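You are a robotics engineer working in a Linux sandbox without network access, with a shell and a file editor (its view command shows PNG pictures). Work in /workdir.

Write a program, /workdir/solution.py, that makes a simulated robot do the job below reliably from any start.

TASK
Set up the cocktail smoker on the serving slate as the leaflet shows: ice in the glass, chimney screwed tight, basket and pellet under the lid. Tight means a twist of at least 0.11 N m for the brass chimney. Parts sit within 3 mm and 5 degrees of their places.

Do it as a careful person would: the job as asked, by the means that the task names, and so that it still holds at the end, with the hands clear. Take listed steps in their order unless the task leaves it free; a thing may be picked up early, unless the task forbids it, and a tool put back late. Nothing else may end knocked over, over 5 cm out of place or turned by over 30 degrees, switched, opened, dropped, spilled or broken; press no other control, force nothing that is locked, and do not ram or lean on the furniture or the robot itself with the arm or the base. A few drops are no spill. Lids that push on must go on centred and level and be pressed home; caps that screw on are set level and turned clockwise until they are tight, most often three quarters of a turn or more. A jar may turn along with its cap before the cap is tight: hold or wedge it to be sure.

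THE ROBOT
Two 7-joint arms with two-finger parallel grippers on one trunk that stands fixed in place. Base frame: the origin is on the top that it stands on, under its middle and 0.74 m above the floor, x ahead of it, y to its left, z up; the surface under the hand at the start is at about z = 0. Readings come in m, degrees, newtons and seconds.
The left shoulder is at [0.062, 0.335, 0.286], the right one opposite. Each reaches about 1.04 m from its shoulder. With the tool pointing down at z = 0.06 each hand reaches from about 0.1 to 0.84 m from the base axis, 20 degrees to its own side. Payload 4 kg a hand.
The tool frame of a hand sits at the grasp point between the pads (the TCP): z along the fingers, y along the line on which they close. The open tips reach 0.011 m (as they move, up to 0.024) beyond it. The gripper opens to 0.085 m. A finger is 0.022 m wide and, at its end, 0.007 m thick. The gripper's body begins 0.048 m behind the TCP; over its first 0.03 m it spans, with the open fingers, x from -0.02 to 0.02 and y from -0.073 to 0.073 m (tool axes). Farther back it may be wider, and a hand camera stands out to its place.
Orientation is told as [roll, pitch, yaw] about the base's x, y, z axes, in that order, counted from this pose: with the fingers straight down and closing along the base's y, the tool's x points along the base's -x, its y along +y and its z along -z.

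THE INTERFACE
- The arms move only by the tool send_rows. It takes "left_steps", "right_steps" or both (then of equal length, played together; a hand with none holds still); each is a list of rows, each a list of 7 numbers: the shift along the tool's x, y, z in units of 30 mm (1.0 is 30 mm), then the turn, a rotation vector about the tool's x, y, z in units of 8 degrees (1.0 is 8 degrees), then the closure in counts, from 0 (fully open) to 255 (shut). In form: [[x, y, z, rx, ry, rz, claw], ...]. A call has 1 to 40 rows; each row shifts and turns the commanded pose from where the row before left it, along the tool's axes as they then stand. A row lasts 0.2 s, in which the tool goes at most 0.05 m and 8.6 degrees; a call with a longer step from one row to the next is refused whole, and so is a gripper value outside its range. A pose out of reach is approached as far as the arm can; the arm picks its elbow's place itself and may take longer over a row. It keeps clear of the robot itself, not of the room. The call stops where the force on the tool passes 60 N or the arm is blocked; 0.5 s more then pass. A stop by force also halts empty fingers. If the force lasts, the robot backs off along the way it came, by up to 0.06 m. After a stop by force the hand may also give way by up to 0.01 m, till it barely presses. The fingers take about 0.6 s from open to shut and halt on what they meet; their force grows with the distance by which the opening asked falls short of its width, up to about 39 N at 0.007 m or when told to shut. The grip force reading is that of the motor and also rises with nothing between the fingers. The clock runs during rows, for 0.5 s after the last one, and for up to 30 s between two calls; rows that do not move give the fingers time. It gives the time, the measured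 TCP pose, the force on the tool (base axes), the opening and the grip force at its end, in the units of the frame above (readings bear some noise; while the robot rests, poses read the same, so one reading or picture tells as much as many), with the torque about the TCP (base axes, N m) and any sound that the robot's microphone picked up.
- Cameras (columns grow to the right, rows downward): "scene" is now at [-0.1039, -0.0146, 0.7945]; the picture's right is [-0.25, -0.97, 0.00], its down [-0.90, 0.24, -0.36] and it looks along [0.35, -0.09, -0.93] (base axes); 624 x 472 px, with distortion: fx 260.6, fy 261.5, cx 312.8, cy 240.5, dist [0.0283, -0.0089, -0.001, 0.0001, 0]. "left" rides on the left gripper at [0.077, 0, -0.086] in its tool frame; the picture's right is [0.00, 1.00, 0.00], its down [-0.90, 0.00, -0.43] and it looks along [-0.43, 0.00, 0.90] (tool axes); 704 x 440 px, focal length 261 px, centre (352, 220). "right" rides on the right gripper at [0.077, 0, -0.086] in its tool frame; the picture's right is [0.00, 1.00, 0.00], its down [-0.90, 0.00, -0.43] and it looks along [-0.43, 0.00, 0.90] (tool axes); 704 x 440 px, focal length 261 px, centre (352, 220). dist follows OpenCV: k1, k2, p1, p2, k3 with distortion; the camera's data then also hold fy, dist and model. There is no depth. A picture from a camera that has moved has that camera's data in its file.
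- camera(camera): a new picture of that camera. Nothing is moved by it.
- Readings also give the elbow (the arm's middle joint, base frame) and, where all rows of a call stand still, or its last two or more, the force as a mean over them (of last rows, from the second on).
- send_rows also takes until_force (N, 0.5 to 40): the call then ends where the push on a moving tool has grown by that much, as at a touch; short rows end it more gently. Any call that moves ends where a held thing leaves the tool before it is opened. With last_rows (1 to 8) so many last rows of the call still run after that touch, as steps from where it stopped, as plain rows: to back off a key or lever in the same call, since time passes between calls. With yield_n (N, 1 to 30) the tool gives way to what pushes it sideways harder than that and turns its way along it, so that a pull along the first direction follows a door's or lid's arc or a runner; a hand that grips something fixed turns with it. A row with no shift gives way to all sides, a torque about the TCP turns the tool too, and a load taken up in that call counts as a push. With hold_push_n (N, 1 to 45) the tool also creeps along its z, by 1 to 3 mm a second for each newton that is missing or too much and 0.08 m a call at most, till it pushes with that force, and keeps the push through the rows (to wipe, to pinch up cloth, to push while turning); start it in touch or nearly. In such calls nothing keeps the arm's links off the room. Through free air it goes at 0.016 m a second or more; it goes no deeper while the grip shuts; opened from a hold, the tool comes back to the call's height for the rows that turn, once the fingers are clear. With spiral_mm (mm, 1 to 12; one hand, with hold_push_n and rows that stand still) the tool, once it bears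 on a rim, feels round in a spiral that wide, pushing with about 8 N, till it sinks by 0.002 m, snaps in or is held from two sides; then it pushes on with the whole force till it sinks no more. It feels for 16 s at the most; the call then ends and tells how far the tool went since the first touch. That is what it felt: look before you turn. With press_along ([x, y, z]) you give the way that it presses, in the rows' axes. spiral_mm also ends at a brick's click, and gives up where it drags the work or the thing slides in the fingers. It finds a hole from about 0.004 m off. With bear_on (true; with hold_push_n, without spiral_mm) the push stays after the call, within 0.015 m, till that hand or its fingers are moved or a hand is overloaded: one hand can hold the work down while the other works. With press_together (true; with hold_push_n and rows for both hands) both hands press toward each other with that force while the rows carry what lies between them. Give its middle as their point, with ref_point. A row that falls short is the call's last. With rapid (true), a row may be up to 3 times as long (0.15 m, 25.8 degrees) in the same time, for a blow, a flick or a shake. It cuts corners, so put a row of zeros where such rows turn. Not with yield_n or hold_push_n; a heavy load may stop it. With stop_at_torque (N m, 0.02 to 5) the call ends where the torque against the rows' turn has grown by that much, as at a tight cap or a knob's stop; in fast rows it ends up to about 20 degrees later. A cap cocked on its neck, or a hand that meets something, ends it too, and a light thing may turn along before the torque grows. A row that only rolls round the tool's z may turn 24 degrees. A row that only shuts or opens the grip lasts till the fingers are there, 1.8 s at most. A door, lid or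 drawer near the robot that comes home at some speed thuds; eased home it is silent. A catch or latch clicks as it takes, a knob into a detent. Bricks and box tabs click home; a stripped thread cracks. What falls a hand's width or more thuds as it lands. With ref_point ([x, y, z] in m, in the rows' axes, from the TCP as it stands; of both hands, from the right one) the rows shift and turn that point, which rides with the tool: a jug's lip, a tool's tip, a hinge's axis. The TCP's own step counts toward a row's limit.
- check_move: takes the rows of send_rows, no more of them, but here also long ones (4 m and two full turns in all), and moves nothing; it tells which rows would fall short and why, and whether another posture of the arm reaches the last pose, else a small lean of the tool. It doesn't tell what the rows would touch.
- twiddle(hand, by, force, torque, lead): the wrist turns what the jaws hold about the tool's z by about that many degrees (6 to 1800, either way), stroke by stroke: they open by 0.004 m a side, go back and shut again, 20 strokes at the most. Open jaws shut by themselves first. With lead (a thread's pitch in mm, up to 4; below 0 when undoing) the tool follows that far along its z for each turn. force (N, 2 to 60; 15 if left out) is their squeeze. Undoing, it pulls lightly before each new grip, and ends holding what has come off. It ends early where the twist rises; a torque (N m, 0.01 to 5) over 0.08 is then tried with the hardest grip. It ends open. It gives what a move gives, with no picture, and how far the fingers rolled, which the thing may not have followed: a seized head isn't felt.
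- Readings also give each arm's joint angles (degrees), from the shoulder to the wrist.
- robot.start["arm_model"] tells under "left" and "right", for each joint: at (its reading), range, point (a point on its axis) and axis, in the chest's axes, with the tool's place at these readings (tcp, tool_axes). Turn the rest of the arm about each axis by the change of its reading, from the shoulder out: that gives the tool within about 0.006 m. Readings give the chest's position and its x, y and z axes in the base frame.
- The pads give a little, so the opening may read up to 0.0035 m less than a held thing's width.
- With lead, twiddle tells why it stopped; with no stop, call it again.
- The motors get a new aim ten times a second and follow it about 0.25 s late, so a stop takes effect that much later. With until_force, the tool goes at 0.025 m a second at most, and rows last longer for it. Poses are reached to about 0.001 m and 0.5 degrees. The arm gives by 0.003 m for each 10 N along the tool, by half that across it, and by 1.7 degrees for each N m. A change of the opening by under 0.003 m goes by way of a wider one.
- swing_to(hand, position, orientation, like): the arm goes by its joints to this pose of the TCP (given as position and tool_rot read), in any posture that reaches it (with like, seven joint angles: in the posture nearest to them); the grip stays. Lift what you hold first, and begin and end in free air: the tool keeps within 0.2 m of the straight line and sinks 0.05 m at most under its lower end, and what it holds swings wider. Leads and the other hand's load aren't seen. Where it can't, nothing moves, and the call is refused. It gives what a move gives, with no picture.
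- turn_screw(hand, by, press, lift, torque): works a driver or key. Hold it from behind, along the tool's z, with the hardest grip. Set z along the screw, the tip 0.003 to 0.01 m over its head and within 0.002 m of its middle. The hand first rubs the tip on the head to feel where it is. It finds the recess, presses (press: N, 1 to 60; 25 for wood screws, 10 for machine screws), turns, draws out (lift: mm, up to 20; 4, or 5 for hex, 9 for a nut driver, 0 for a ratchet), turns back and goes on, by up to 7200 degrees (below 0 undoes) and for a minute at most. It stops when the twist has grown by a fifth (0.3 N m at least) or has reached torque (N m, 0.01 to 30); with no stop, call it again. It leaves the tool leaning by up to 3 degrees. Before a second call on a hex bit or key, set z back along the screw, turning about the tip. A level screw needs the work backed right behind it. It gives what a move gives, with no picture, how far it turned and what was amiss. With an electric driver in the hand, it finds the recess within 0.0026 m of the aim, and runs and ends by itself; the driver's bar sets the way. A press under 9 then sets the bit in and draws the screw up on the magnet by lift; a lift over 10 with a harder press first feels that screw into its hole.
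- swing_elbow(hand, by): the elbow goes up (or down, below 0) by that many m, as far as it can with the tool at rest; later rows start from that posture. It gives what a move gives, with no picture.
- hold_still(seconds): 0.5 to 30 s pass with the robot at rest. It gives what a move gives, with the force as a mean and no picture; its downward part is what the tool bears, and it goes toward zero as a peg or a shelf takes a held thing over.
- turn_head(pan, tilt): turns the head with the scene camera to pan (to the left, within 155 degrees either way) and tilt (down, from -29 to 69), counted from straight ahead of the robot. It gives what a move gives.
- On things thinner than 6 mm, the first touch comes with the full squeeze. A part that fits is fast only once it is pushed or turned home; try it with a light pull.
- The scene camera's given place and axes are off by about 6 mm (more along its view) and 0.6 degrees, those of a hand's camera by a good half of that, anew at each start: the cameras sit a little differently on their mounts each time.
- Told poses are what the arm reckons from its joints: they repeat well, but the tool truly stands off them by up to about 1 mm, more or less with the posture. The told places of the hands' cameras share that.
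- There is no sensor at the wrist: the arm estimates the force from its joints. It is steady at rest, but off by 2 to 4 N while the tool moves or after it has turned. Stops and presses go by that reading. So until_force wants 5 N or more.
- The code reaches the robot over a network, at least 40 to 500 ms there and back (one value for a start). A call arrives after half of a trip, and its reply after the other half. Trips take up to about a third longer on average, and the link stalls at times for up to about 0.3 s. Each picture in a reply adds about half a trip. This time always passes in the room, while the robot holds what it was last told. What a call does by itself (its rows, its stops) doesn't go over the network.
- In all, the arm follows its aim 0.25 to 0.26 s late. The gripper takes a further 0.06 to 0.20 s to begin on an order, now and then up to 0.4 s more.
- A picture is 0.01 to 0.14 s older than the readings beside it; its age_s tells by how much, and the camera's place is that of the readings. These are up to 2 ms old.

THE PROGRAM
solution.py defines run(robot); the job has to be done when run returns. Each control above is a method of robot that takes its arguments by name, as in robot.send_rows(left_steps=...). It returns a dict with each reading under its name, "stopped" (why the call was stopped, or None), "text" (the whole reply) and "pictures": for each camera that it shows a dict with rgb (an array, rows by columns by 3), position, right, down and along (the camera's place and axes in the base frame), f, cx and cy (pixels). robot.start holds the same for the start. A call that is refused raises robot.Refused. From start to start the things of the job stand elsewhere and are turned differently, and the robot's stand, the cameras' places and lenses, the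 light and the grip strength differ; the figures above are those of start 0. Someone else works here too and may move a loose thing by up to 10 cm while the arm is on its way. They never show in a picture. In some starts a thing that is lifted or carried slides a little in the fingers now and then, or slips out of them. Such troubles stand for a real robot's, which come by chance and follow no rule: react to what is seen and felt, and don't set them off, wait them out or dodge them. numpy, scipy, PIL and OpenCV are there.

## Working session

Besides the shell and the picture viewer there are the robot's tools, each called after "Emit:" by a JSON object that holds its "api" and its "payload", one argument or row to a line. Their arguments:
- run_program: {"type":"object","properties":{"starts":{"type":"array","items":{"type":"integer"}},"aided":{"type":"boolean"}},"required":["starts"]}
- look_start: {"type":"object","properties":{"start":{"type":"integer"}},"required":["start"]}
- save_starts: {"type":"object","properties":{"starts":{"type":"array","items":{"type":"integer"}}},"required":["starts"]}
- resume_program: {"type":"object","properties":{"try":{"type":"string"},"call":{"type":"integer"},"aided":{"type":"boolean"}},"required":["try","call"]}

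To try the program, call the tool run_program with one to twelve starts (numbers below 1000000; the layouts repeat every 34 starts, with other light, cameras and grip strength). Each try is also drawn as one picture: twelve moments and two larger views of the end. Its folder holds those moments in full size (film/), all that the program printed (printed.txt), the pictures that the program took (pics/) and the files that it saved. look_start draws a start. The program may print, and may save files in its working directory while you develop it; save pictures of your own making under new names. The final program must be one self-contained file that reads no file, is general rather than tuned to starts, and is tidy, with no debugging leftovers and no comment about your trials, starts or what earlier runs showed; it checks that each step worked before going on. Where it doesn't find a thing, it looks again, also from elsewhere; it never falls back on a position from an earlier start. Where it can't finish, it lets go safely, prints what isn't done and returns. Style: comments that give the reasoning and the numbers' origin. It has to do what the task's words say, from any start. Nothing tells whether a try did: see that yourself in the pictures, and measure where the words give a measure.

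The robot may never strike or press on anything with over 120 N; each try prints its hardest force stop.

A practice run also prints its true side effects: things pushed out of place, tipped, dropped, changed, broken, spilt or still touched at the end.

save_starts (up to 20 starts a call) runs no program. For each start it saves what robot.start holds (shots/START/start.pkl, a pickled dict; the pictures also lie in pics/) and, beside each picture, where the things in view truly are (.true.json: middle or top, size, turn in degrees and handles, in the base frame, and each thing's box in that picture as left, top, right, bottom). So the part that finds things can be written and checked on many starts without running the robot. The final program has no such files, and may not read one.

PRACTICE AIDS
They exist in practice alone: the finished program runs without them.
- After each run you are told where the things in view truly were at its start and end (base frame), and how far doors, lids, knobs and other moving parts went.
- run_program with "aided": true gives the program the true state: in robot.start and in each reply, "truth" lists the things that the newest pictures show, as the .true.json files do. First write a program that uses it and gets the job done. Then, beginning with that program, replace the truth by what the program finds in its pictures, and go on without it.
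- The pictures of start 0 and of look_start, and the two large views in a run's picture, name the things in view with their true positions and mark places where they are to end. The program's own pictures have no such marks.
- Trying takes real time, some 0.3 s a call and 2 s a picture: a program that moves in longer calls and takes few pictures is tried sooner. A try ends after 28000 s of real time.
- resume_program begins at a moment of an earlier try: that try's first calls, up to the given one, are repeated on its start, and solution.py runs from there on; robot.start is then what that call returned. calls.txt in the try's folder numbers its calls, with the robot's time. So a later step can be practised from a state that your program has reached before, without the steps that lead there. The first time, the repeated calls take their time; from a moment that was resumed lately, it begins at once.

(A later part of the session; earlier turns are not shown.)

```bash
cd /workdir && cat src/c_sight.py src/c_find.py
```

```text
# ---------------------------------------------------------------------------------------------
# Seeing. A part's edges are drawn into the pictures and its place is shifted until they lie on
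# edges that the pictures show.
# ---------------------------------------------------------------------------------------------

CAMERA_ON_TOOL = frame([0.077, 0.0, -0.086], turn("zy", [90, -25.5]))
ALONG_NORMAL = np.arange(-10, 10.1, 0.5)    # where an edge is looked for, in pixels
# How far off an edge may be in each turn of a fit, in pixels.
WIDE, FINE = (5, 4, 4, 3, 3, 2, 1.5, 1, 1), (2.5, 2, 1.5, 1, 1, 1)


class View:
    """A picture from a hand's camera."""

    def __init__(self, arm, picture):
        self.arm = arm
        self.told = frame(picture["position"], np.column_stack([picture[axis] for axis in ("right", "down", "along")]))
        self.tool = self.told @ np.linalg.inv(CAMERA_ON_TOOL)
        self.focus = picture["f"]
        self.centre = np.array([picture["cx"], picture["cy"]]) - 0.5
        rgb = cv2.GaussianBlur(np.float32(picture["rgb"]), (0, 0), 0.7)
        # Colours are told against the blue table, which takes out brightness and colour cast.
        lit = cv2.resize(rgb, None, fx=1 / 8, fy=1 / 8, interpolation=cv2.INTER_AREA).reshape(-1, 3)
        blueness = np.log((lit[:, 2] + 30) / (lit[:, 0] + 30))
        self.table = np.median(lit[blueness > np.percentile(blueness, 92) - 0.06], axis=0)
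        self.rgb = rgb / np.maximum(self.table, 1)
        self.open = np.pad(np.ones(np.subtract(rgb.shape[:2], 4), np.uint8), 2)
        for corners in hand_blocks(arm.opening):
            self.cover(carry(self.tool, corners))

    def cover(self, points):
        """Leaves out what lies behind these points, which ride with the hand."""
        outline = cv2.convexHull(np.int32(self.project(points).round()))
        cv2.polylines(cv2.fillConvexPoly(self.open, outline, 0), [outline], True, 0, 4)

    @property
    def camera(self):
        return self.told @ self.arm.mount

    def project(self, points):
        seen = carry(np.linalg.inv(self.camera), points)
        return self.centre + self.focus * seen[..., :2] / np.maximum(seen[..., 2:], 1e-3)

    @staticmethod
    def sample(image, pixels):
        flat = np.float32(pixels).reshape(-1, 2)
        # OpenCV wants the pixels as a map of moderate width.
        rows = np.pad(flat, ((0, 256 - len(flat) % 256), (0, 0))).reshape(-1, 256, 2)
        values = cv2.remap(image, rows, None, cv2.INTER_LINEAR)
        return values.reshape(-1, *image.shape[2:])[:len(flat)].reshape(pixels.shape[:-1] + image.shape[2:])

    def tones(self, pixels):
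        """(brightness, redness, yellowness) as logarithms; the table has 0, 0, 0."""
        red, green, blue = np.moveaxis(np.log(self.sample(self.rgb, pixels) * 0.9 + 0.1), -1, 0)
        return np.stack([(red + green + blue) / 3, red - green, green - blue], axis=-1)

    def shows(self, points, things):
        shown = self.sample(self.open, self.project(points)) > 0
        for part, place in things.items():
            shown[shown] = ~part.hides(place, points[shown], self.camera[:3, 3])
        return shown

    def edges_of(self, part, things):
        """The rows [point, tangent] of the part's edges in sight, in its own frame."""
        place = things[part]
        eye = carry(np.linalg.inv(place), self.camera[:3, 3])
        edges = np.vstack([solid.edges(eye) for solid in part.solids])
        return edges[self.shows(carry(place, edges[:, :3]), things)]

    def trace(self, part, edges, place):
        """The contrast across each edge point, and the pixels by which the point shifts for a
        step of the part (base axes) and of the camera on its mount."""
        camera = self.camera
        points, tangents = np.hsplit(carry_edges(np.linalg.inv(camera) @ place, edges), 2)
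        normals = unit(np.cross(points, tangents)[:, :2])
        flat = points[:, :2] / points[:, 2:]
        pixels = self.centre + self.focus * flat
        outward = pixels - self.project(carry(place, part.middle))
        normals *= np.where(np.sum(normals * outward, axis=1, keepdims=True) < 0, -1, 1)
        slope = np.column_stack([normals, -np.sum(normals * flat, axis=1)]) * self.focus / points[:, 2:]
        by_mount = -np.hstack([slope, np.cross(points, slope)])
        slope = slope @ camera[:3, :3].T
        by_place = np.hstack([slope, np.cross(edges[:, :3] @ place[:3, :3].T, slope)])
        steps = np.arange(-10.5, 10.6, 0.5)[:, None]
        colours = self.sample(self.rgb, pixels[:, None] + steps * normals[:, None])
        contrast = np.linalg.norm(stress_hue(colours[:, 2:] - colours[:, :-2]), axis=2)
        if part is ICE:
            # Its outline is faint and the lines within it are bright: seek the outermost edge.
            contrast = np.minimum(3 * contrast, 0.25) + 0.03 * contrast
            beyond = ndimage.maximum_filter1d(contrast, 7, axis=1)[:, np.minimum(np.arange(41) + 7, 40)]
            contrast = np.maximum(contrast - 0.8 * beyond, 0)
        return contrast, by_place, by_mount


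def stress_hue(rgb):
    """A change of hue counts for more than one of brightness, which a shadow makes as well."""
    return rgb @ np.float32(2.5 * np.eye(3) - 0.5)


def nearest_edges(contrast, window, blur=0.0):
    """For each edge point, how far off the best edge within the window is, and its clearness."""
    if blur:
        contrast = ndimage.gaussian_filter1d(np.minimum(contrast, 0.3), 2 * blur, axis=1)
    before, here, after = contrast[:, :-2], contrast[:, 1:-1], contrast[:, 2:]
    clear = here ** 2 / (here ** 2 + 0.08 ** 2) * ((here >= before) & (here > after))
    offsets = ALONG_NORMAL[1:-1] + 0.25 * (after - before) / np.maximum(2 * here - before - after, 1e-6) * (clear > 0)
    best = np.arange(len(here)), np.argmax(clear * here ** 0.3 * np.exp(-0.5 * (offsets / window) ** 2), axis=1)
    return offsets[best], clear[best] * np.exp(-0.5 * (offsets[best] / window) ** 2)


def leeway(across, up, tip, yaw):
    """How far a place is expected to be off, as a covariance; from millimetres and degrees."""
    return np.diag([across / 1000, across / 1000, up / 1000, *np.radians([tip, tip, yaw])]) ** 2


def fit(views, things, leeways, windows=WIDE, mounts=()):
    """Shifts the parts that have a leeway, and the cameras of the arms in mounts, till the
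    edges match. Gives the new places of all things."""
    things, expected = dict(things), dict(things)
    slots = {key: slice(6 * i, 6 * i + 6) for i, key in enumerate([*leeways, *mounts])}
    firmness = np.linalg.inv(block_diag(*leeways.values(), *[leeway(3.5, 4.5, 0.4, 0.4)] * len(mounts)))
    for turn_number, window in enumerate(windows):
        if turn_number % 3 == 0:
            sightings = [(view, part, view.edges_of(part, things)) for view in views for part in leeways]
        strayed = [step_between(expected[part], things[part]) for part in leeways]
        strayed += [step_between(np.eye(4), arm.mount) for arm in mounts]
        matrix, pull = firmness.copy(), -firmness @ np.concatenate(strayed)
        for view, part, edges in sightings:
            if len(edges) < 8:
                continue
            contrast, by_place, by_mount = view.trace(part, edges, things[part])
            offsets, weights = nearest_edges(contrast, window, max(window - 2, 0) * 0.7)
            slopes = np.zeros((len(edges), len(pull)))
            slopes[:, slots[part]] = by_place
            if view.arm in mounts:
                slopes[:, slots[view.arm]] = by_mount
            # Neighbouring points err together, so each counts as if it were a pixel off.
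            matrix += slopes.T * weights @ slopes
            pull += slopes.T * weights @ offsets
        step = np.linalg.solve(matrix, pull)
        for part in leeways:
            things[part] = nudged(things[part], step[slots[part]])
        for arm in mounts:
            arm.mount = nudged(arm.mount, step[slots[arm]])
    return things


def likeness(tones, colour):
    """1 within the colour's ranges, fading beyond them by about the pictures' grain."""
    low, high = np.float32(colour).T
    beyond = np.maximum(np.maximum(low - tones, tones - high), 0) / np.float32([0.1, 0.025, 0.025])
    return np.exp(-np.sum(beyond ** 2, axis=-1))


def match(views, things, part):
    """The share of the part's edges that the views bear out, times that of its skin."""
    edges_found, skin_found = [np.zeros(5)], [np.zeros(1)]
    for view in views:
        edges = view.edges_of(part, things)
        if len(edges):
            edges_found.append(nearest_edges(view.trace(part, edges, things[part])[0], 0.8)[1])
        for solid in part.solids:
            skin = carry(things[part], solid.skin)
            tones = view.tones(view.project(skin[view.shows(skin, things)]))
            mirrored = 0.7 * likeness(tones, MIRRORED) * (solid.colour is STEEL)    # or a mere shadow
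            skin_found.append(np.maximum(likeness(tones, solid.colour), mirrored))
    return np.concatenate(edges_found).mean() * np.sqrt(np.concatenate(skin_found).mean())


def best_fit(views, things, part, guesses, loose=leeway(3, 1, 1, 10), windows=WIDE):
    """(match, place) of the guess that fits best. Another must do plainly better than the first."""
    fits = [fit(views, {**things, part: guess}, {part: loose}, windows) for guess in guesses]
    matches = np.array([match(views, fitted, part) for fitted in fits])
    best = np.argmax(matches) if matches.max() > 1.05 * matches[0] else 0
    return matches[best], fits[best][part]


def is_gone(view, things, part):
    """Whether the view shows nothing but bare table where the part was."""
    points = carry(things[part], part.points)
    others = {other: place for other, place in things.items() if other is not part}
    if np.linalg.norm(points[0] - view.camera[:3, 3]) > 0.5 or view.shows(points, others).mean() < 0.8:
        return False
    bare = likeness(view.tones(view.project(points)), TABLE).mean()
    return bare > 0.7 and match([view], fit([view], things, {part: leeway(1, 1, 0.1, 3)}), part) < 0.1


# ---------------------------------------------------------------------------------------------
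# Finding. Thrown onto a level plane, all views agree on what lies at that plane's height.
# ---------------------------------------------------------------------------------------------

def lies(part, fallen):
    """The ways in which the part may rest on a floor, with its middle over the origin."""
    for tipped in (0, *part.tumbles) if fallen else (0,):
        yaws = np.arange(0, 360 if tipped % 180 else part.period or 1, 5 if part is SLATE else 15)
        # A fallen torch stays on the end of its nozzle, or rolls on till that props it.
        for spin, yaw in product((-75, 75) if tipped == 90 and part is TORCH else (0,), yaws):
            axes = turn("zyz", [spin, tipped, yaw])
            yield frame([*-(axes @ part.middle)[:2], -np.min(part.points @ axes[2])], axes)


def askew(part, seat):
    """The ways in which the part may sit in its seat, or hang on the rim round it."""
    for yaw in range(0, part.period or 1, 15):
        yield seat @ standing(0, 0, 0, yaw)
    if part is not ICE:    # which is too small and slippery to hang
        for yaw, (tipped, by) in product(range(0, 360, 60), ((0, 0.004), (10, 0.004), (20, 0.008))):
            rise = min(part.rim - part.seat, part.radius * np.radians(tipped or 90))
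            yield seat @ frame(turn("z", yaw) @ [-by, 0, rise], turn("zyz", [-yaw, tipped, yaw]))


class Sweep:
    CELL = 0.002
    WAYS = np.radians(np.arange(0, 180, 22.5))

    def __init__(self, views, low, high):
        self.views, self.low, self.maps = views, np.array(low), {}
        x, y = np.meshgrid(*[np.arange(a, b, self.CELL) for a, b in zip(low, high)], indexing="ij")
        self.grid = np.stack([x, y, 0 * x], axis=-1)

    def blend(self, height, measure):
        """The mean of a measure over the views; the nearer ones have more say."""
        total, says = 0.0, 0.1
        for view in self.views:
            pixels = view.project(self.grid + UP * height)
            distance = np.linalg.norm(self.grid + UP * height - view.camera[:3, 3], axis=-1)
            say = np.float32(view.sample(view.open, pixels) * (0.4 / np.maximum(distance, 0.35)) ** 4)
            total, says = total + say * measure(view, pixels), says + say
        return total / says

    def edge_map(self, height):
        """For each of the WAYS, how plainly an edge runs that way through each cell."""
        def plainness(view, pixels):
            dx, dy = np.gradient(stress_hue(view.sample(view.rgb, pixels)), axis=(0, 1))
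            xx, xy, yy = (np.einsum("ijk,ijk->ij", a, b) for a, b in ((dx, dx), (dx, dy), (dy, dy)))
            cos, sin = np.float32([np.cos(self.WAYS), np.sin(self.WAYS)])[..., None, None]
            return ((xx * sin ** 2 - 2 * xy * sin * cos + yy * cos ** 2) / (xx + yy + 0.04 ** 2)) ** 3

        level = round(height / 0.004)
        if level not in self.maps:
            self.maps[level] = self.blend(level * 0.004, plainness)
        return self.maps[level]

    def colour_map(self, height, colour):
        level = round(height / 0.008)
        if (level, colour) not in self.maps:
            self.maps[level, colour] = self.blend(
                level * 0.008, lambda view, pixels: likeness(view.tones(pixels), colour))
        return self.maps[level, colour]

    def footprint(self, points):
        hull = cv2.convexHull(np.int32(np.round((points[:, :2] - self.low) / self.CELL))[:, ::-1].copy())
        return cv2.fillConvexPoly(np.zeros(self.grid.shape[:2], np.uint8), hull, 1) > 0

    def score(self, part, lie, bare):
        """For each cell, how well the part would fit there, lying so and seen from above."""
        def at(cells, point):
            return np.roll(cells, -np.round(point[:2] / self.CELL).astype(int), axis=(0, 1))

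        eye = carry(np.linalg.inv(lie), 10 * UP)
        edges = carry_edges(lie, np.vstack([solid.edges(eye) for solid in part.solids]))
        edges = edges[~part.hides(lie, edges[:, :3], 10 * UP) & (np.abs(edges[:, 5]) < 0.7)]
        edges = edges[edges[:, 2] > np.min(carry(lie, part.points)[:, 2]) + 0.008]
        edge = np.array([at(self.edge_map(row[2])[round(bearing(row[3:]) / 22.5) % 8], row)
                         for row in thinned(edges, 50)])
        if part.clear:
            # With no colour to go by, its outline has to show on all four sides.
            edge = np.prod([side.mean(axis=0) for side in np.array_split(np.abs(edge), 4)], axis=0) ** 0.25
        else:
            edge = edge.mean(axis=0) + 0.1
        colour = []
        for solid in part.solids:
            skin = carry(lie, solid.skin + 0.12 * (solid.skin.mean(axis=0) - solid.skin))
            cells = bare if part.clear else self.colour_map(skin[:, 2].mean(), solid.colour)
            colour += [at(cells, point) for point in thinned(skin, 25)]
        return edge * np.mean(colour, axis=0)

    def guesses(self, part, things, fallen=False):
        """(score, place) of where the part may be among the things: best first, no two alike."""
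        bare = np.minimum(1.4 * self.colour_map(0, TABLE), 1)
        floor, free = np.zeros(bare.shape), np.ones(bare.shape, bool)
        for other, place in things.items():
            covered = self.footprint(carry(place, other.points * [0.85, 0.85, 1]))
            if other in FLOORS:
                floor[covered] = FLOORS[other]
                bare[covered] = fallen or other is DISH
            elif other is not part:
                free[covered] = False
        # What is printed on the leaflets has no bare floor round it.
        free = free * np.minimum(0.4 + 1.5 * ndimage.uniform_filter(bare, int(2 * part.reach / self.CELL) + 25), 1)
        found = []
        for lie, raised_by in product(lies(part, fallen), (0, FLOORS[SLATE]) if fallen else (0,)):
            fitting = free * (np.abs(floor - raised_by) < 0.009)
            if not fitting.any():
                continue
            score = self.score(part, standing(0, 0, raised_by) @ lie, bare) * fitting
            peaks = np.argwhere((score == ndimage.maximum_filter(score, 11)) & (score > 0))
            for i, j in peaks[np.argsort(-score[tuple(peaks.T)])[:8]]:
                found.append((score[i, j], frame(self.grid[i, j] + UP * floor[i, j]) @ lie))
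        given = []
        for score, place in sorted(found, key=lambda pair: -pair[0]):
            steps = [step_between(place, other) for other in given]
            if all(np.linalg.norm(step[:3]) > 0.015 or np.linalg.norm(step[3:]) > 0.5 for step in steps):
                given.append(place)
                yield score, place

    def find(self, part, things, fallen, refuted):
        """(match, place) of the guess that the views bear out best; refuted places count less."""
        guesses, found = list(islice(self.guesses(part, things, fallen), 16 if fallen else 6)), [(0, None)]
        for score, guess in guesses:
            if score > 0.4 * guesses[0][0]:
                quality, place = best_fit(self.views, things, part, [guess], leeway(4, 0.1, 0.05, 10))
                doubts = sum(np.linalg.norm((place - other)[:3, 3]) < 0.02 for other in refuted)
                found.append((quality * 0.8 ** doubts, place))
        return max(found, key=lambda pair: pair[0])

    def clutter(self, known):
        """The distance to all that is not among the known sets of points, as a function.

        Where no view shows bare table something stands, up to where a view sees past it."""
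        table = self.colour_map(0, TABLE) > 0.4
        centre, size, angle = cv2.minAreaRect(np.float32(self.grid[ndimage.binary_opening(table, iterations=4)][:, :2]))
        taken = self.footprint(cv2.boxPoints((centre, np.subtract(size, 0.03), angle))) & ~table
        taken &= ~ndimage.binary_dilation(np.any([self.footprint(points) for points in known], axis=0), iterations=4)
        taken = ndimage.binary_opening(taken)[::2, ::2]
        pasts = []
        for view in self.views:
            pixels = np.indices(view.open.shape[::-1]).T
            pasts.append(cv2.erode(np.uint8(likeness(view.tones(pixels), TABLE) > 0.6) * view.open, np.ones((3, 3))))
        layers = []
        for height in np.arange(0, 0.3, 2 * self.CELL):
            layers.append(taken.copy())
            points = self.grid[::2, ::2][taken] + UP * height
            if height > 0.01:
                taken[taken] = ~np.any([view.sample(past, view.project(points))
                                        for view, past in zip(self.views, pasts)], axis=0)
        field = np.float32(ndimage.distance_transform_edt(~np.stack(layers, axis=-1)))

        def distance(points):
            cells = (points - [*self.low, 0]) / (2 * self.CELL)
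            within = np.clip(cells, 0, np.array(field.shape) - 1)
            return 2 * self.CELL * (ndimage.map_coordinates(field, within.T, order=1) + np.linalg.norm(cells - within, axis=1))
        return distance
```

```bash
cd /workdir && cat src/d_arm.py src/e_room.py
```

```text
# ---------------------------------------------------------------------------------------------
# The arms. A tool pose is [x, y, z, yaw, pitch]: the closing line always stays level, so the
# pads lie flat on an upright part however far the hand leans.
# ---------------------------------------------------------------------------------------------

FINGERS_DOWN = np.diag([-1.0, 1.0, -1.0])
FULL_OPENING = 0.0853
ROW_SHIFT, ROW_TURN = 0.030, 8.0                     # the units of a row
UPPER_ARM, FOREARM, HAND = 0.4208, 0.3144, 0.3095    # from arm_model; HAND is wrist to TCP
# Shoulder to wrist with the elbow bent by 141 and by 22 degrees, inside its range of 145 to 2.
NEAREST, FARTHEST = 0.265, 0.722
ALOFT = 0.35    # a swing may sink by 0.05, and the leaflets stand 0.27 high


def tool_frame(pose):
    return frame(pose[:3], turn("yz", [pose[4], pose[3]]) @ FINGERS_DOWN)


def shifted(pose, by):
    return pose + [*by, 0.0, 0.0]


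def raised(pose, by):
    return shifted(pose, by * UP)


def backed(pose, by):
    return shifted(pose, -by * tool_frame(pose)[:3, 2])


def tip_reach(opening):
    """How far the tips stand beyond the TCP: they swing on links of 57 mm."""
    return np.sqrt(0.057 ** 2 - (opening / 2 - 0.0052) ** 2) - 0.0325


def hand_balls(opening):
    """The hand, its camera and the wrist as balls [x, y, z, radius] in the tool's frame."""
    tip, half = tip_reach(opening), opening / 2
    knuckle = np.array([half + 0.024, tip - 0.050])
    hinge = np.array([0.052 + 0.14 * opening, -0.070])
    finger = [(x, half + 0.0035, tip - 0.003, 0.004) for x in (-0.008, 0.0, 0.008)]
    for x in (-0.006, 0.006):
        finger += [(x, half + 0.007, tip - back, 0.007) for back in (0.013, 0.023, 0.033)]
        finger += [(x * 1.4, half + 0.010, tip - 0.046, 0.011)]
        finger += [(x, *(knuckle + (hinge - knuckle) * k), 0.011) for k in (0, 0.33, 0.67, 1)]
    finger += [(0.077, 0.015, -0.095, 0.022), (0.055, 0.025, -0.155, 0.025)]
    trunk = [(0, 0, z, 0.039) for z in (-0.085, -0.11, -0.135)] + [(0.05, 0, -0.105, 0.025)]
    trunk += [(0, 0, z, 0.046) for z in np.arange(-0.17, -0.33, -0.03)]
    return np.vstack([finger, np.array(finger) * [1, -1, 1, 1], trunk])


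def hand_blocks(opening):
    """What the hand hides of its own camera's picture, as corners of boxes in the tool's frame."""
    tip, half = tip_reach(opening), opening / 2
    blocks = [product((-0.02, 0.02), (-0.045, 0.045), (-0.052, -0.07))]
    for side in (1, -1):
        blocks.append(product((-0.0115, 0.0115), (side * half, side * (half + 0.015)), (tip, tip - 0.045)))
        blocks.append(product((-0.018, 0.018), (side * half, side * (half + 0.045)), (tip - 0.038, -0.075)))
    return np.array([list(block) for block in blocks])


class Arm:
    def __init__(self, robot, side):
        self.robot, self.side = robot, side
        self.sense = 1.0 if side == "right" else -1.0    # the arms are mirrored
        self.shoulder = np.array([0.06, -0.33 * self.sense, 0.286])
        self.front = np.array([0.36, -0.42 * self.sense, ALOFT, 180.0, 0.0])
        self.rest = np.array([0.22, -0.88 * self.sense, ALOFT, 180 - 75 * self.sense, 0.0])
        self.claw, self.parked = 0.0, False
        self.mount = np.eye(4)    # how the camera truly sits, against its told place
        # The readings are off by a constant from the camera's place, in which all is measured.
        self.bias, self.looks = np.zeros(6), 0
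        self.note(robot.start)

    def note(self, reply):
        self.reply = reply
        self.opening = float(self.read("grip_width"))
        read = frame(self.read("position"), turn("xyz", self.read("tool_rot")) @ FINGERS_DOWN)
        self.frame = nudged(read, self.bias)

    def read(self, name):
        return np.array(self.reply[f"{self.side}_{name}"])

    def look(self):
        view = View(self, self.robot.camera(camera=self.side)["pictures"][self.side])
        self.looks += 1
        self.bias += step_between(self.frame, view.tool) / self.looks
        self.frame = view.tool
        return view

    @property
    def pose(self):
        """The present pose; its yaw is counted on through the wrist's range, not wrapped."""
        _, pitch, yaw = Rotation.from_matrix(self.frame[:3, :3] @ FINGERS_DOWN).as_euler("xyz", degrees=True)
        pose = np.array([*self.frame[:3, 3], yaw, pitch])
        wound = self.middle_yaw(pose) + self.sense * self.read("joint angles")[6]
        pose[3] = wound + wrap(yaw - wound)
        return pose

    def wrist(self, pose):
        return backed(pose, HAND)[:3] - self.shoulder

    def middle_yaw(self, pose):
        """The yaw with the last joint in the middle of its range: camera away from the arm."""
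        return bearing(self.wrist(pose)) + 180.0

    def winding(self, pose):
        return wrap(pose[3] - self.middle_yaw(pose))

    def unwound(self, pose):
        """The same pose with the yaw that lies within the wrist's range."""
        return np.array([*pose[:3], self.middle_yaw(pose) + self.winding(pose), pose[4]])

    def upright(self, point, winding):
        return np.array([*point, bearing(point - self.shoulder) + 180.0 + winding, 0.0])

    def arc(self, start, goal):
        """Poses on to the goal by which the wrist keeps its distance round the shoulder."""
        (x0, y0, _), (x1, y1, _) = self.wrist(start), self.wrist(goal)
        poses = np.linspace(start, goal, 5)
        for pose, radius in zip(poses, np.linspace(np.hypot(x0, y0), np.hypot(x1, y1), 5)):
            out = self.wrist(pose)[:2]
            pose[:2] += radius * unit(out) - out
        return poses[1:]

    def shortfall(self, pose, rises):
        """By how much the pose is out of reach after each rise; below 0, the room to spare."""
        x, y, z = self.wrist(pose)
        span = np.hypot(np.hypot(x, y), z + np.asarray(rises))
        # Right over the shoulder the arm would have to spin round.
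        return np.maximum(np.maximum(NEAREST - span, span - FARTHEST), 0.17 - np.hypot(x, y))

    def posture(self, pose):
        """With the elbow straight up: the arm's heading, the upper arm's bow and the elbow's bend."""
        wrist = self.wrist(pose)
        span = np.linalg.norm(wrist)
        elbow = np.arccos((span ** 2 - UPPER_ARM ** 2 - FOREARM ** 2) / (2 * UPPER_ARM * FOREARM))
        rise = np.arccos((span ** 2 + UPPER_ARM ** 2 - FOREARM ** 2) / (2 * UPPER_ARM * span))
        return bearing(wrist), np.degrees(np.arccos(wrist[2] / span) - rise), np.degrees(elbow)

    def wrist_bend(self, pose):
        heading, bow, elbow = self.posture(pose)
        return tilt(turn("yz", [bow + elbow, heading]).T @ tool_frame(pose)[:3, :3])

    def send(self, rows, **options):
        rows = np.array(rows, float).tolist()
        for first in range(0, len(rows), 40):
            self.note(self.robot.send_rows(**{f"{self.side}_steps": rows[first:first + 40]}, **options))
            if self.reply["stopped"]:
                break
        return self.reply["stopped"]

    def rows(self, poses):
        frames = [self.frame, *map(tool_frame, poses)]
        steps = [step_between(np.eye(4), np.linalg.inv(a) @ b) for a, b in zip(frames, frames[1:])]
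        return np.array([[*step[:3] / ROW_SHIFT, *np.degrees(step[3:]) / ROW_TURN, self.claw] for step in steps])

    def can_follow(self, poses):
        """The robot's own verdict, which also knows how far it keeps from itself."""
        return "fall short" not in self.robot.check_move(**{f"{self.side}_steps": self.rows(poses).tolist()})["text"]

    def reach_for(self, *poses, pace=0.03, **options):
        """Straight lines through the poses, by at most pace in a row, as far as it gets."""
        path = [self.pose]
        for pose in poses:
            change = pose - path[-1]
            rows = max(np.linalg.norm(change[:3]) / pace, np.hypot(*change[3:]) / 7.5, 1)
            path += list(np.linspace(path[-1], pose, int(np.ceil(rows)) + 1)[1:])
        return self.send(self.rows(path[1:]), **options)

    def move(self, *poses, **options):
        """Goes through the poses, and makes up what a quick move ends off by."""
        for path, within in ((poses, 0.003), (poses[-1:], 0.01)):
            stopped = self.reach_for(*path, **options)
            miss = np.linalg.norm(step_between(self.frame, tool_frame(poses[-1])) * [1, 1, 1, 0.1, 0.1, 0.1])
            if stopped or miss > 0.03:
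                break
            if miss < within:
                return
        raise Setback(stopped or f"the {self.side} hand stopped {1000 * miss:.0f} mm short")

    def grip(self, opening, back=0.0):
        self.claw = float(np.clip(255 * (1 - opening / FULL_OPENING), 0, 255))
        self.send([[0, 0, -back / ROW_SHIFT, 0, 0, 0, self.claw]] * (back > 0) + [[0, 0, 0, 0, 0, 0, self.claw]])

    def roll(self, by, pause=0, **options):
        """Turns the hand clockwise, seen from the wrist, after so many rows at rest."""
        rows = max(int(np.ceil(abs(by) / 15)), 5)
        still, turning = ([0, 0, 0, 0, 0, angle / ROW_TURN, self.claw] for angle in (0, by / rows))
        self.send([still] * pause + [turning] * rows, **options)

    def swing(self, pose):
        """Goes by the joints to a fingers-down pose, with the elbow straight up."""
        heading, bow, elbow = self.posture(pose)
        joints = [self.sense * heading, bow, 0, elbow, 0, 180 - bow - elbow, self.sense * self.winding(pose)]
        self.note(self.robot.swing_to(hand=self.side, position=pose[:3].tolist(), like=np.array(joints).tolist(),
                                      orientation=[0.0, 0.0, float(wrap(pose[3]))]))
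        if np.linalg.norm(self.pose[:3] - pose[:3]) > 0.02:
            raise Setback(f"the {self.side} arm did not swing round")


# ---------------------------------------------------------------------------------------------
# What is where, and ways for the hands among it. Choices are made by cost: about 1 for what is
# merely awkward, 10 and more for what would touch something.
# ---------------------------------------------------------------------------------------------

# The robot's own columns as (foot, head, radius): the head's stand and pole, the arms' bases.
COLUMNS = (((0, 0, 0), (0, 0, 0.03), 0.056), ((-0.09, 0, 0.08), (0.045, 0, 0.08), 0.038),
           ((0.015, 0, 0.12), (-0.2, 0, 0.7), 0.028),
           ((0.06, 0.33, 0), (0.06, 0.33, 0.18), 0.047), ((0.06, 0.33, 0.26), (0.06, 0.33, 0.6), 0.07),
           ((0.06, -0.33, 0), (0.06, -0.33, 0.18), 0.047), ((0.06, -0.33, 0.26), (0.06, -0.33, 0.6), 0.07))
LEANS = (0, 5, -5, 10, -10, 15, -15, 20, -20, 25, -25, 30, -30)
# Beyond these pitches the camera, or the wrist, would come down on the table.
LOWEST_PITCH, HIGHEST_PITCH = -40, 65
SPARE = 0.016    # fingers come in 8 mm wide of a part: several times what the cameras are off by


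def cheapest(options, limit=np.inf):
    return sorted((option for option in options if option[0] < limit), key=lambda option: option[0])


def grip_pose(part, place, yaw, pitch):
    """The tool pose that holds the upright part; a leaning finger's corner needs more height."""
    height, width = part.grip
    tips = carry(place, UP * (height + 0.008 * abs(np.sin(np.radians(pitch)))))
    return backed(np.array([*tips, yaw, pitch]), tip_reach(width))


def waist_pose(part, place, yaw, pitch):
    """The tool pose that holds the fallen part, with the pads' middles as near its waist as
    its floor allows."""
    height, width = part.waist
    pose = backed(np.array([*carry(place, UP * height), yaw, pitch]), tip_reach(width) - 0.011)
    balls = carry_balls(tool_frame(pose), hand_balls(width))
    sunk = carry(place, part.points)[:, 2].min() - np.min(balls[:, 2] - balls[:, 3])
    return raised(pose, max(sunk + 0.002, 0))


def clear_of(part, place, pose):
    """The pose, drawn back along the fingers till their tips are 15 mm short of the part."""
    nearest = carry(np.linalg.inv(tool_frame(pose)) @ place, part.points)[:, 2].min()
    return backed(pose, tip_reach(part.grip[1]) - nearest + 0.015)


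def loaded_balls(opening, part, hold):
    """The hand with the part that it holds."""
    points = carry(hold, thinned(part.points, 150))
    return np.vstack([hand_balls(opening), np.column_stack([points, np.zeros(len(points))])])


class Room:
    def __init__(self):
        self.at = {}    # the place of each part
        # The distance from points to all else that stands about.
        self.clutter = lambda points: np.ones(len(points))

    def gaps(self, balls, without=()):
        """The gap between each ball and its surroundings, the table apart."""
        shape, balls = balls.shape[:-1], balls.reshape(-1, 4)
        points = balls[:, :3]
        gaps = [self.clutter(points) - balls[:, 3]]
        for foot, head, radius in COLUMNS:
            along = np.subtract(head, foot)
            share = np.clip((points - foot) @ along / (along @ along), 0, 1)
            gaps.append(np.linalg.norm(points - foot - share[:, None] * along, axis=1) - radius - balls[:, 3])
        gaps += [part.gaps(place, balls) for part, place in self.at.items() if part not in without]
        return np.min(gaps, axis=0).reshape(shape)

    def cleared(self, pose):
        """The pose, raised till the open hand has 15 mm all round."""
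        rises = np.arange(0, 0.2, 0.01)
        balls = carry_balls(tool_frame(pose), hand_balls(FULL_OPENING)) + rises[:, None, None] * [*UP, 0]
        return raised(pose, rises[np.argmax(np.minimum(self.gaps(balls).min(axis=1), 0.015) - 0.01 * rises)])

    def stance_cost(self, arm, pose, opening, without=(), rise=0.06):
        """How poor a pose it is to come to along the fingers, and to rise from by that much."""
        shortfall = max(*arm.shortfall(pose, [0, rise]), arm.shortfall(backed(pose, min(rise, 0.04)), 0))
        winding = abs(arm.winding(pose))
        if shortfall > 0 or winding > 165:
            return np.inf
        tool = tool_frame(pose)
        shifts = np.minimum([0, 0.02, 0.04, 0.07, rise, 0.02, 0.04], rise)[:, None] * ([UP] * 5 + [-tool[:3, 2]] * 2)
        balls = carry_balls(tool, hand_balls(min(opening, FULL_OPENING))) + np.pad(shifts, ((0, 0), (0, 1)))[:, None]
        gap, bend = self.gaps(balls, without).min(), arm.wrist_bend(pose)
        # The wrist bends by 117 degrees at most, and when nearly straight it has to spin.
        return (100 * max(0.02 - gap, 0) + 1500 * max(0.005 - gap, 0) + max(bend - 112, 30 - bend, 0) / 4
                + 20 * max(shortfall + 0.02, 0) + 0.6 * (winding / 150) ** 2 + abs(pose[4]) / 20)

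    def vantages(self, arm, point, overhead):
        """(cost, pose) from which the arm's camera sees the point closely: aslant, with the
        fingers pointing at it, or from overhead."""
        for pitch, yaw, distance in product((0, 15, -15, 30), range(0, 360, 30), (0.05, 0.09, 0.14)):
            aim = point + overhead * turn("z", yaw)[:, 0] * CAMERA_ON_TOOL[0, 3]
            pose = arm.unwound(backed(np.array([*aim, yaw, pitch]), distance))
            yield self.stance_cost(arm, pose, FULL_OPENING, rise=0.02) + 15 * distance, pose

    def transfers(self, arm, part, target):
        """(cost, pose to pick, pose to put) for taking the upright part to the target."""
        source, width = self.at[part], part.grip[1]
        twist = bearing(target[:, 0]) - bearing(source[:, 0])
        # The ice is held by two faces, the torch across its head, clear of nozzle and trigger.
        yaws = bearing(source[:, 0]) + np.arange(0, 360, min(part.period, 180) or 15)
        for pitch in LEANS:
            puts = [grip_pose(part, target, yaw + twist, pitch) for yaw in yaws]
            costs = [self.stance_cost(arm, put, width + 0.008, (part, STEPS[part])) for put in puts]
            for i, yaw in enumerate(yaws):
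                pick, j = grip_pose(part, source, yaw, pitch), i if part is TORCH else np.argmin(costs)
                if costs[j] < np.inf:
                    yield costs[j] + self.stance_cost(arm, pick, width + SPARE, (part,), 0.11), pick, puts[j]

    def yards(self, arm, part):
        """(cost, x, y, yaw) of free spots at which the hand has room to lean both ways."""
        here = carry(self.at[part], part.middle)
        for x, y in [here[:2], *product(np.arange(0.12, 0.55, 0.06), np.arange(-0.42, 0.3, 0.06))]:
            if self.gaps(np.array([[x, y, 0.01, part.reach]]), (part,))[0] > 0.02:
                for yaw in range(0, 360, 30):
                    cost = max(self.stance_cost(arm, np.array([x, y, 0.02, yaw, pitch]), part.waist[1] + SPARE, (part,))
                               for pitch in (LOWEST_PITCH, 15, HIGHEST_PITCH))
                    yield cost + 4 * np.hypot(x - here[0], y - here[1]), x, y, yaw

    def rightings(self, arm, part):
        """(cost, pose to pick, pose to put) for standing the fallen part up by leaning the hand.
        What is upside down goes onto its side first, or just past its edge if it is flat.
        Where the hand has no room to lean, the part is only taken to where it has."""
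        place, width = self.at[part], part.waist[1]
        inverted = tilt(place) > 160
        swing = 90 if inverted and len(part.tumbles) > 1 else min(tilt(place), HIGHEST_PITCH - LOWEST_PITCH)
        picks = []
        for yaw in bearing(place[:, 2]) + np.arange(0, 360, 30 if inverted else 180):
            turns = [(pitch, pitch) for pitch in LEANS]
            for low in np.unique(np.linspace(LOWEST_PITCH, HIGHEST_PITCH - swing, 4)):
                both = [(low, low + swing), (low + swing, low)]
                turns += both if inverted else [both[int(lean(place, yaw) > 0)]]
            for pitch, end in turns:
                pick = waist_pose(part, place, yaw, pitch)
                balls = carry_balls(tool_frame(pick), hand_balls(min(width + SPARE, FULL_OPENING)))
                if part.gaps(place, balls).min() > 0.002:
                    picks.append((self.stance_cost(arm, pick, width + SPARE, (part,)) + 7 * (end == pitch), pick, end))
        yards = cheapest(self.yards(arm, part))[:12:3]
        for (cost, pick, end), (more, x, y, yaw) in product(cheapest(picks), yards):
            put = np.array([x, y, 0, yaw, end])
            put[2] = -carry(tool_frame(put) @ np.linalg.inv(tool_frame(pick)) @ place, part.points)[:, 2].min()
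            yield cost + more, pick, put

    def ways(self, arm, goal, balls, floor):
        """Lists of poses that lead to the goal, best first: each in one hump, no higher than is
        needed for a gap of 25 mm."""
        start = arm.pose
        change = goal - start
        count = 3 + int(max(np.linalg.norm(change[:2]) / 0.02, np.hypot(*change[3:]) / 10))
        shares = np.linspace(0, 1, count)[:, None]
        levels = max(floor, min(start[2], goal[2])) + np.arange(0, 0.33, 0.015)
        ways = []
        for bulge in (0, 0.06, -0.06, 0.12, -0.12, 0.18, -0.18):
            path = (start + shares * change) * [1, 1, 0, 1, 1]
            path[:, :3] += bulge * np.sin(np.pi * shares) * unit(np.cross(UP, change[:3]))
            swept = np.array([carry_balls(tool_frame(pose), balls) for pose in path])
            swept = swept[:, None] + levels[:, None, None] * [*UP, 0]
            gaps = np.minimum(self.gaps(swept), swept[..., 2] - swept[..., 3]).min(axis=2)
            costs = levels + 20 * np.maximum(0.025 - gaps, 0) + 300 * np.maximum(0.008 - gaps, 0)
            costs += [100 * np.maximum(arm.shortfall(pose, levels), 0) for pose in path]
            needed = ndimage.maximum_filter1d(costs.argmin(axis=1), 3)
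            needed = np.minimum(np.maximum.accumulate(needed), np.maximum.accumulate(needed[::-1])[::-1])
            # Where the goal is the lower end, the hand sinks no faster than evenly.
            path[:, 2] = np.maximum(levels[needed], start[2] + min(change[2], 0) * shares[:, 0])
            costs = costs[np.arange(count), needed]
            ways.append((costs.mean() + 0.2 * costs.max() + 0.3 * abs(bulge), np.vstack([path, goal])))
        return [way for _, way in cheapest(ways)]
```

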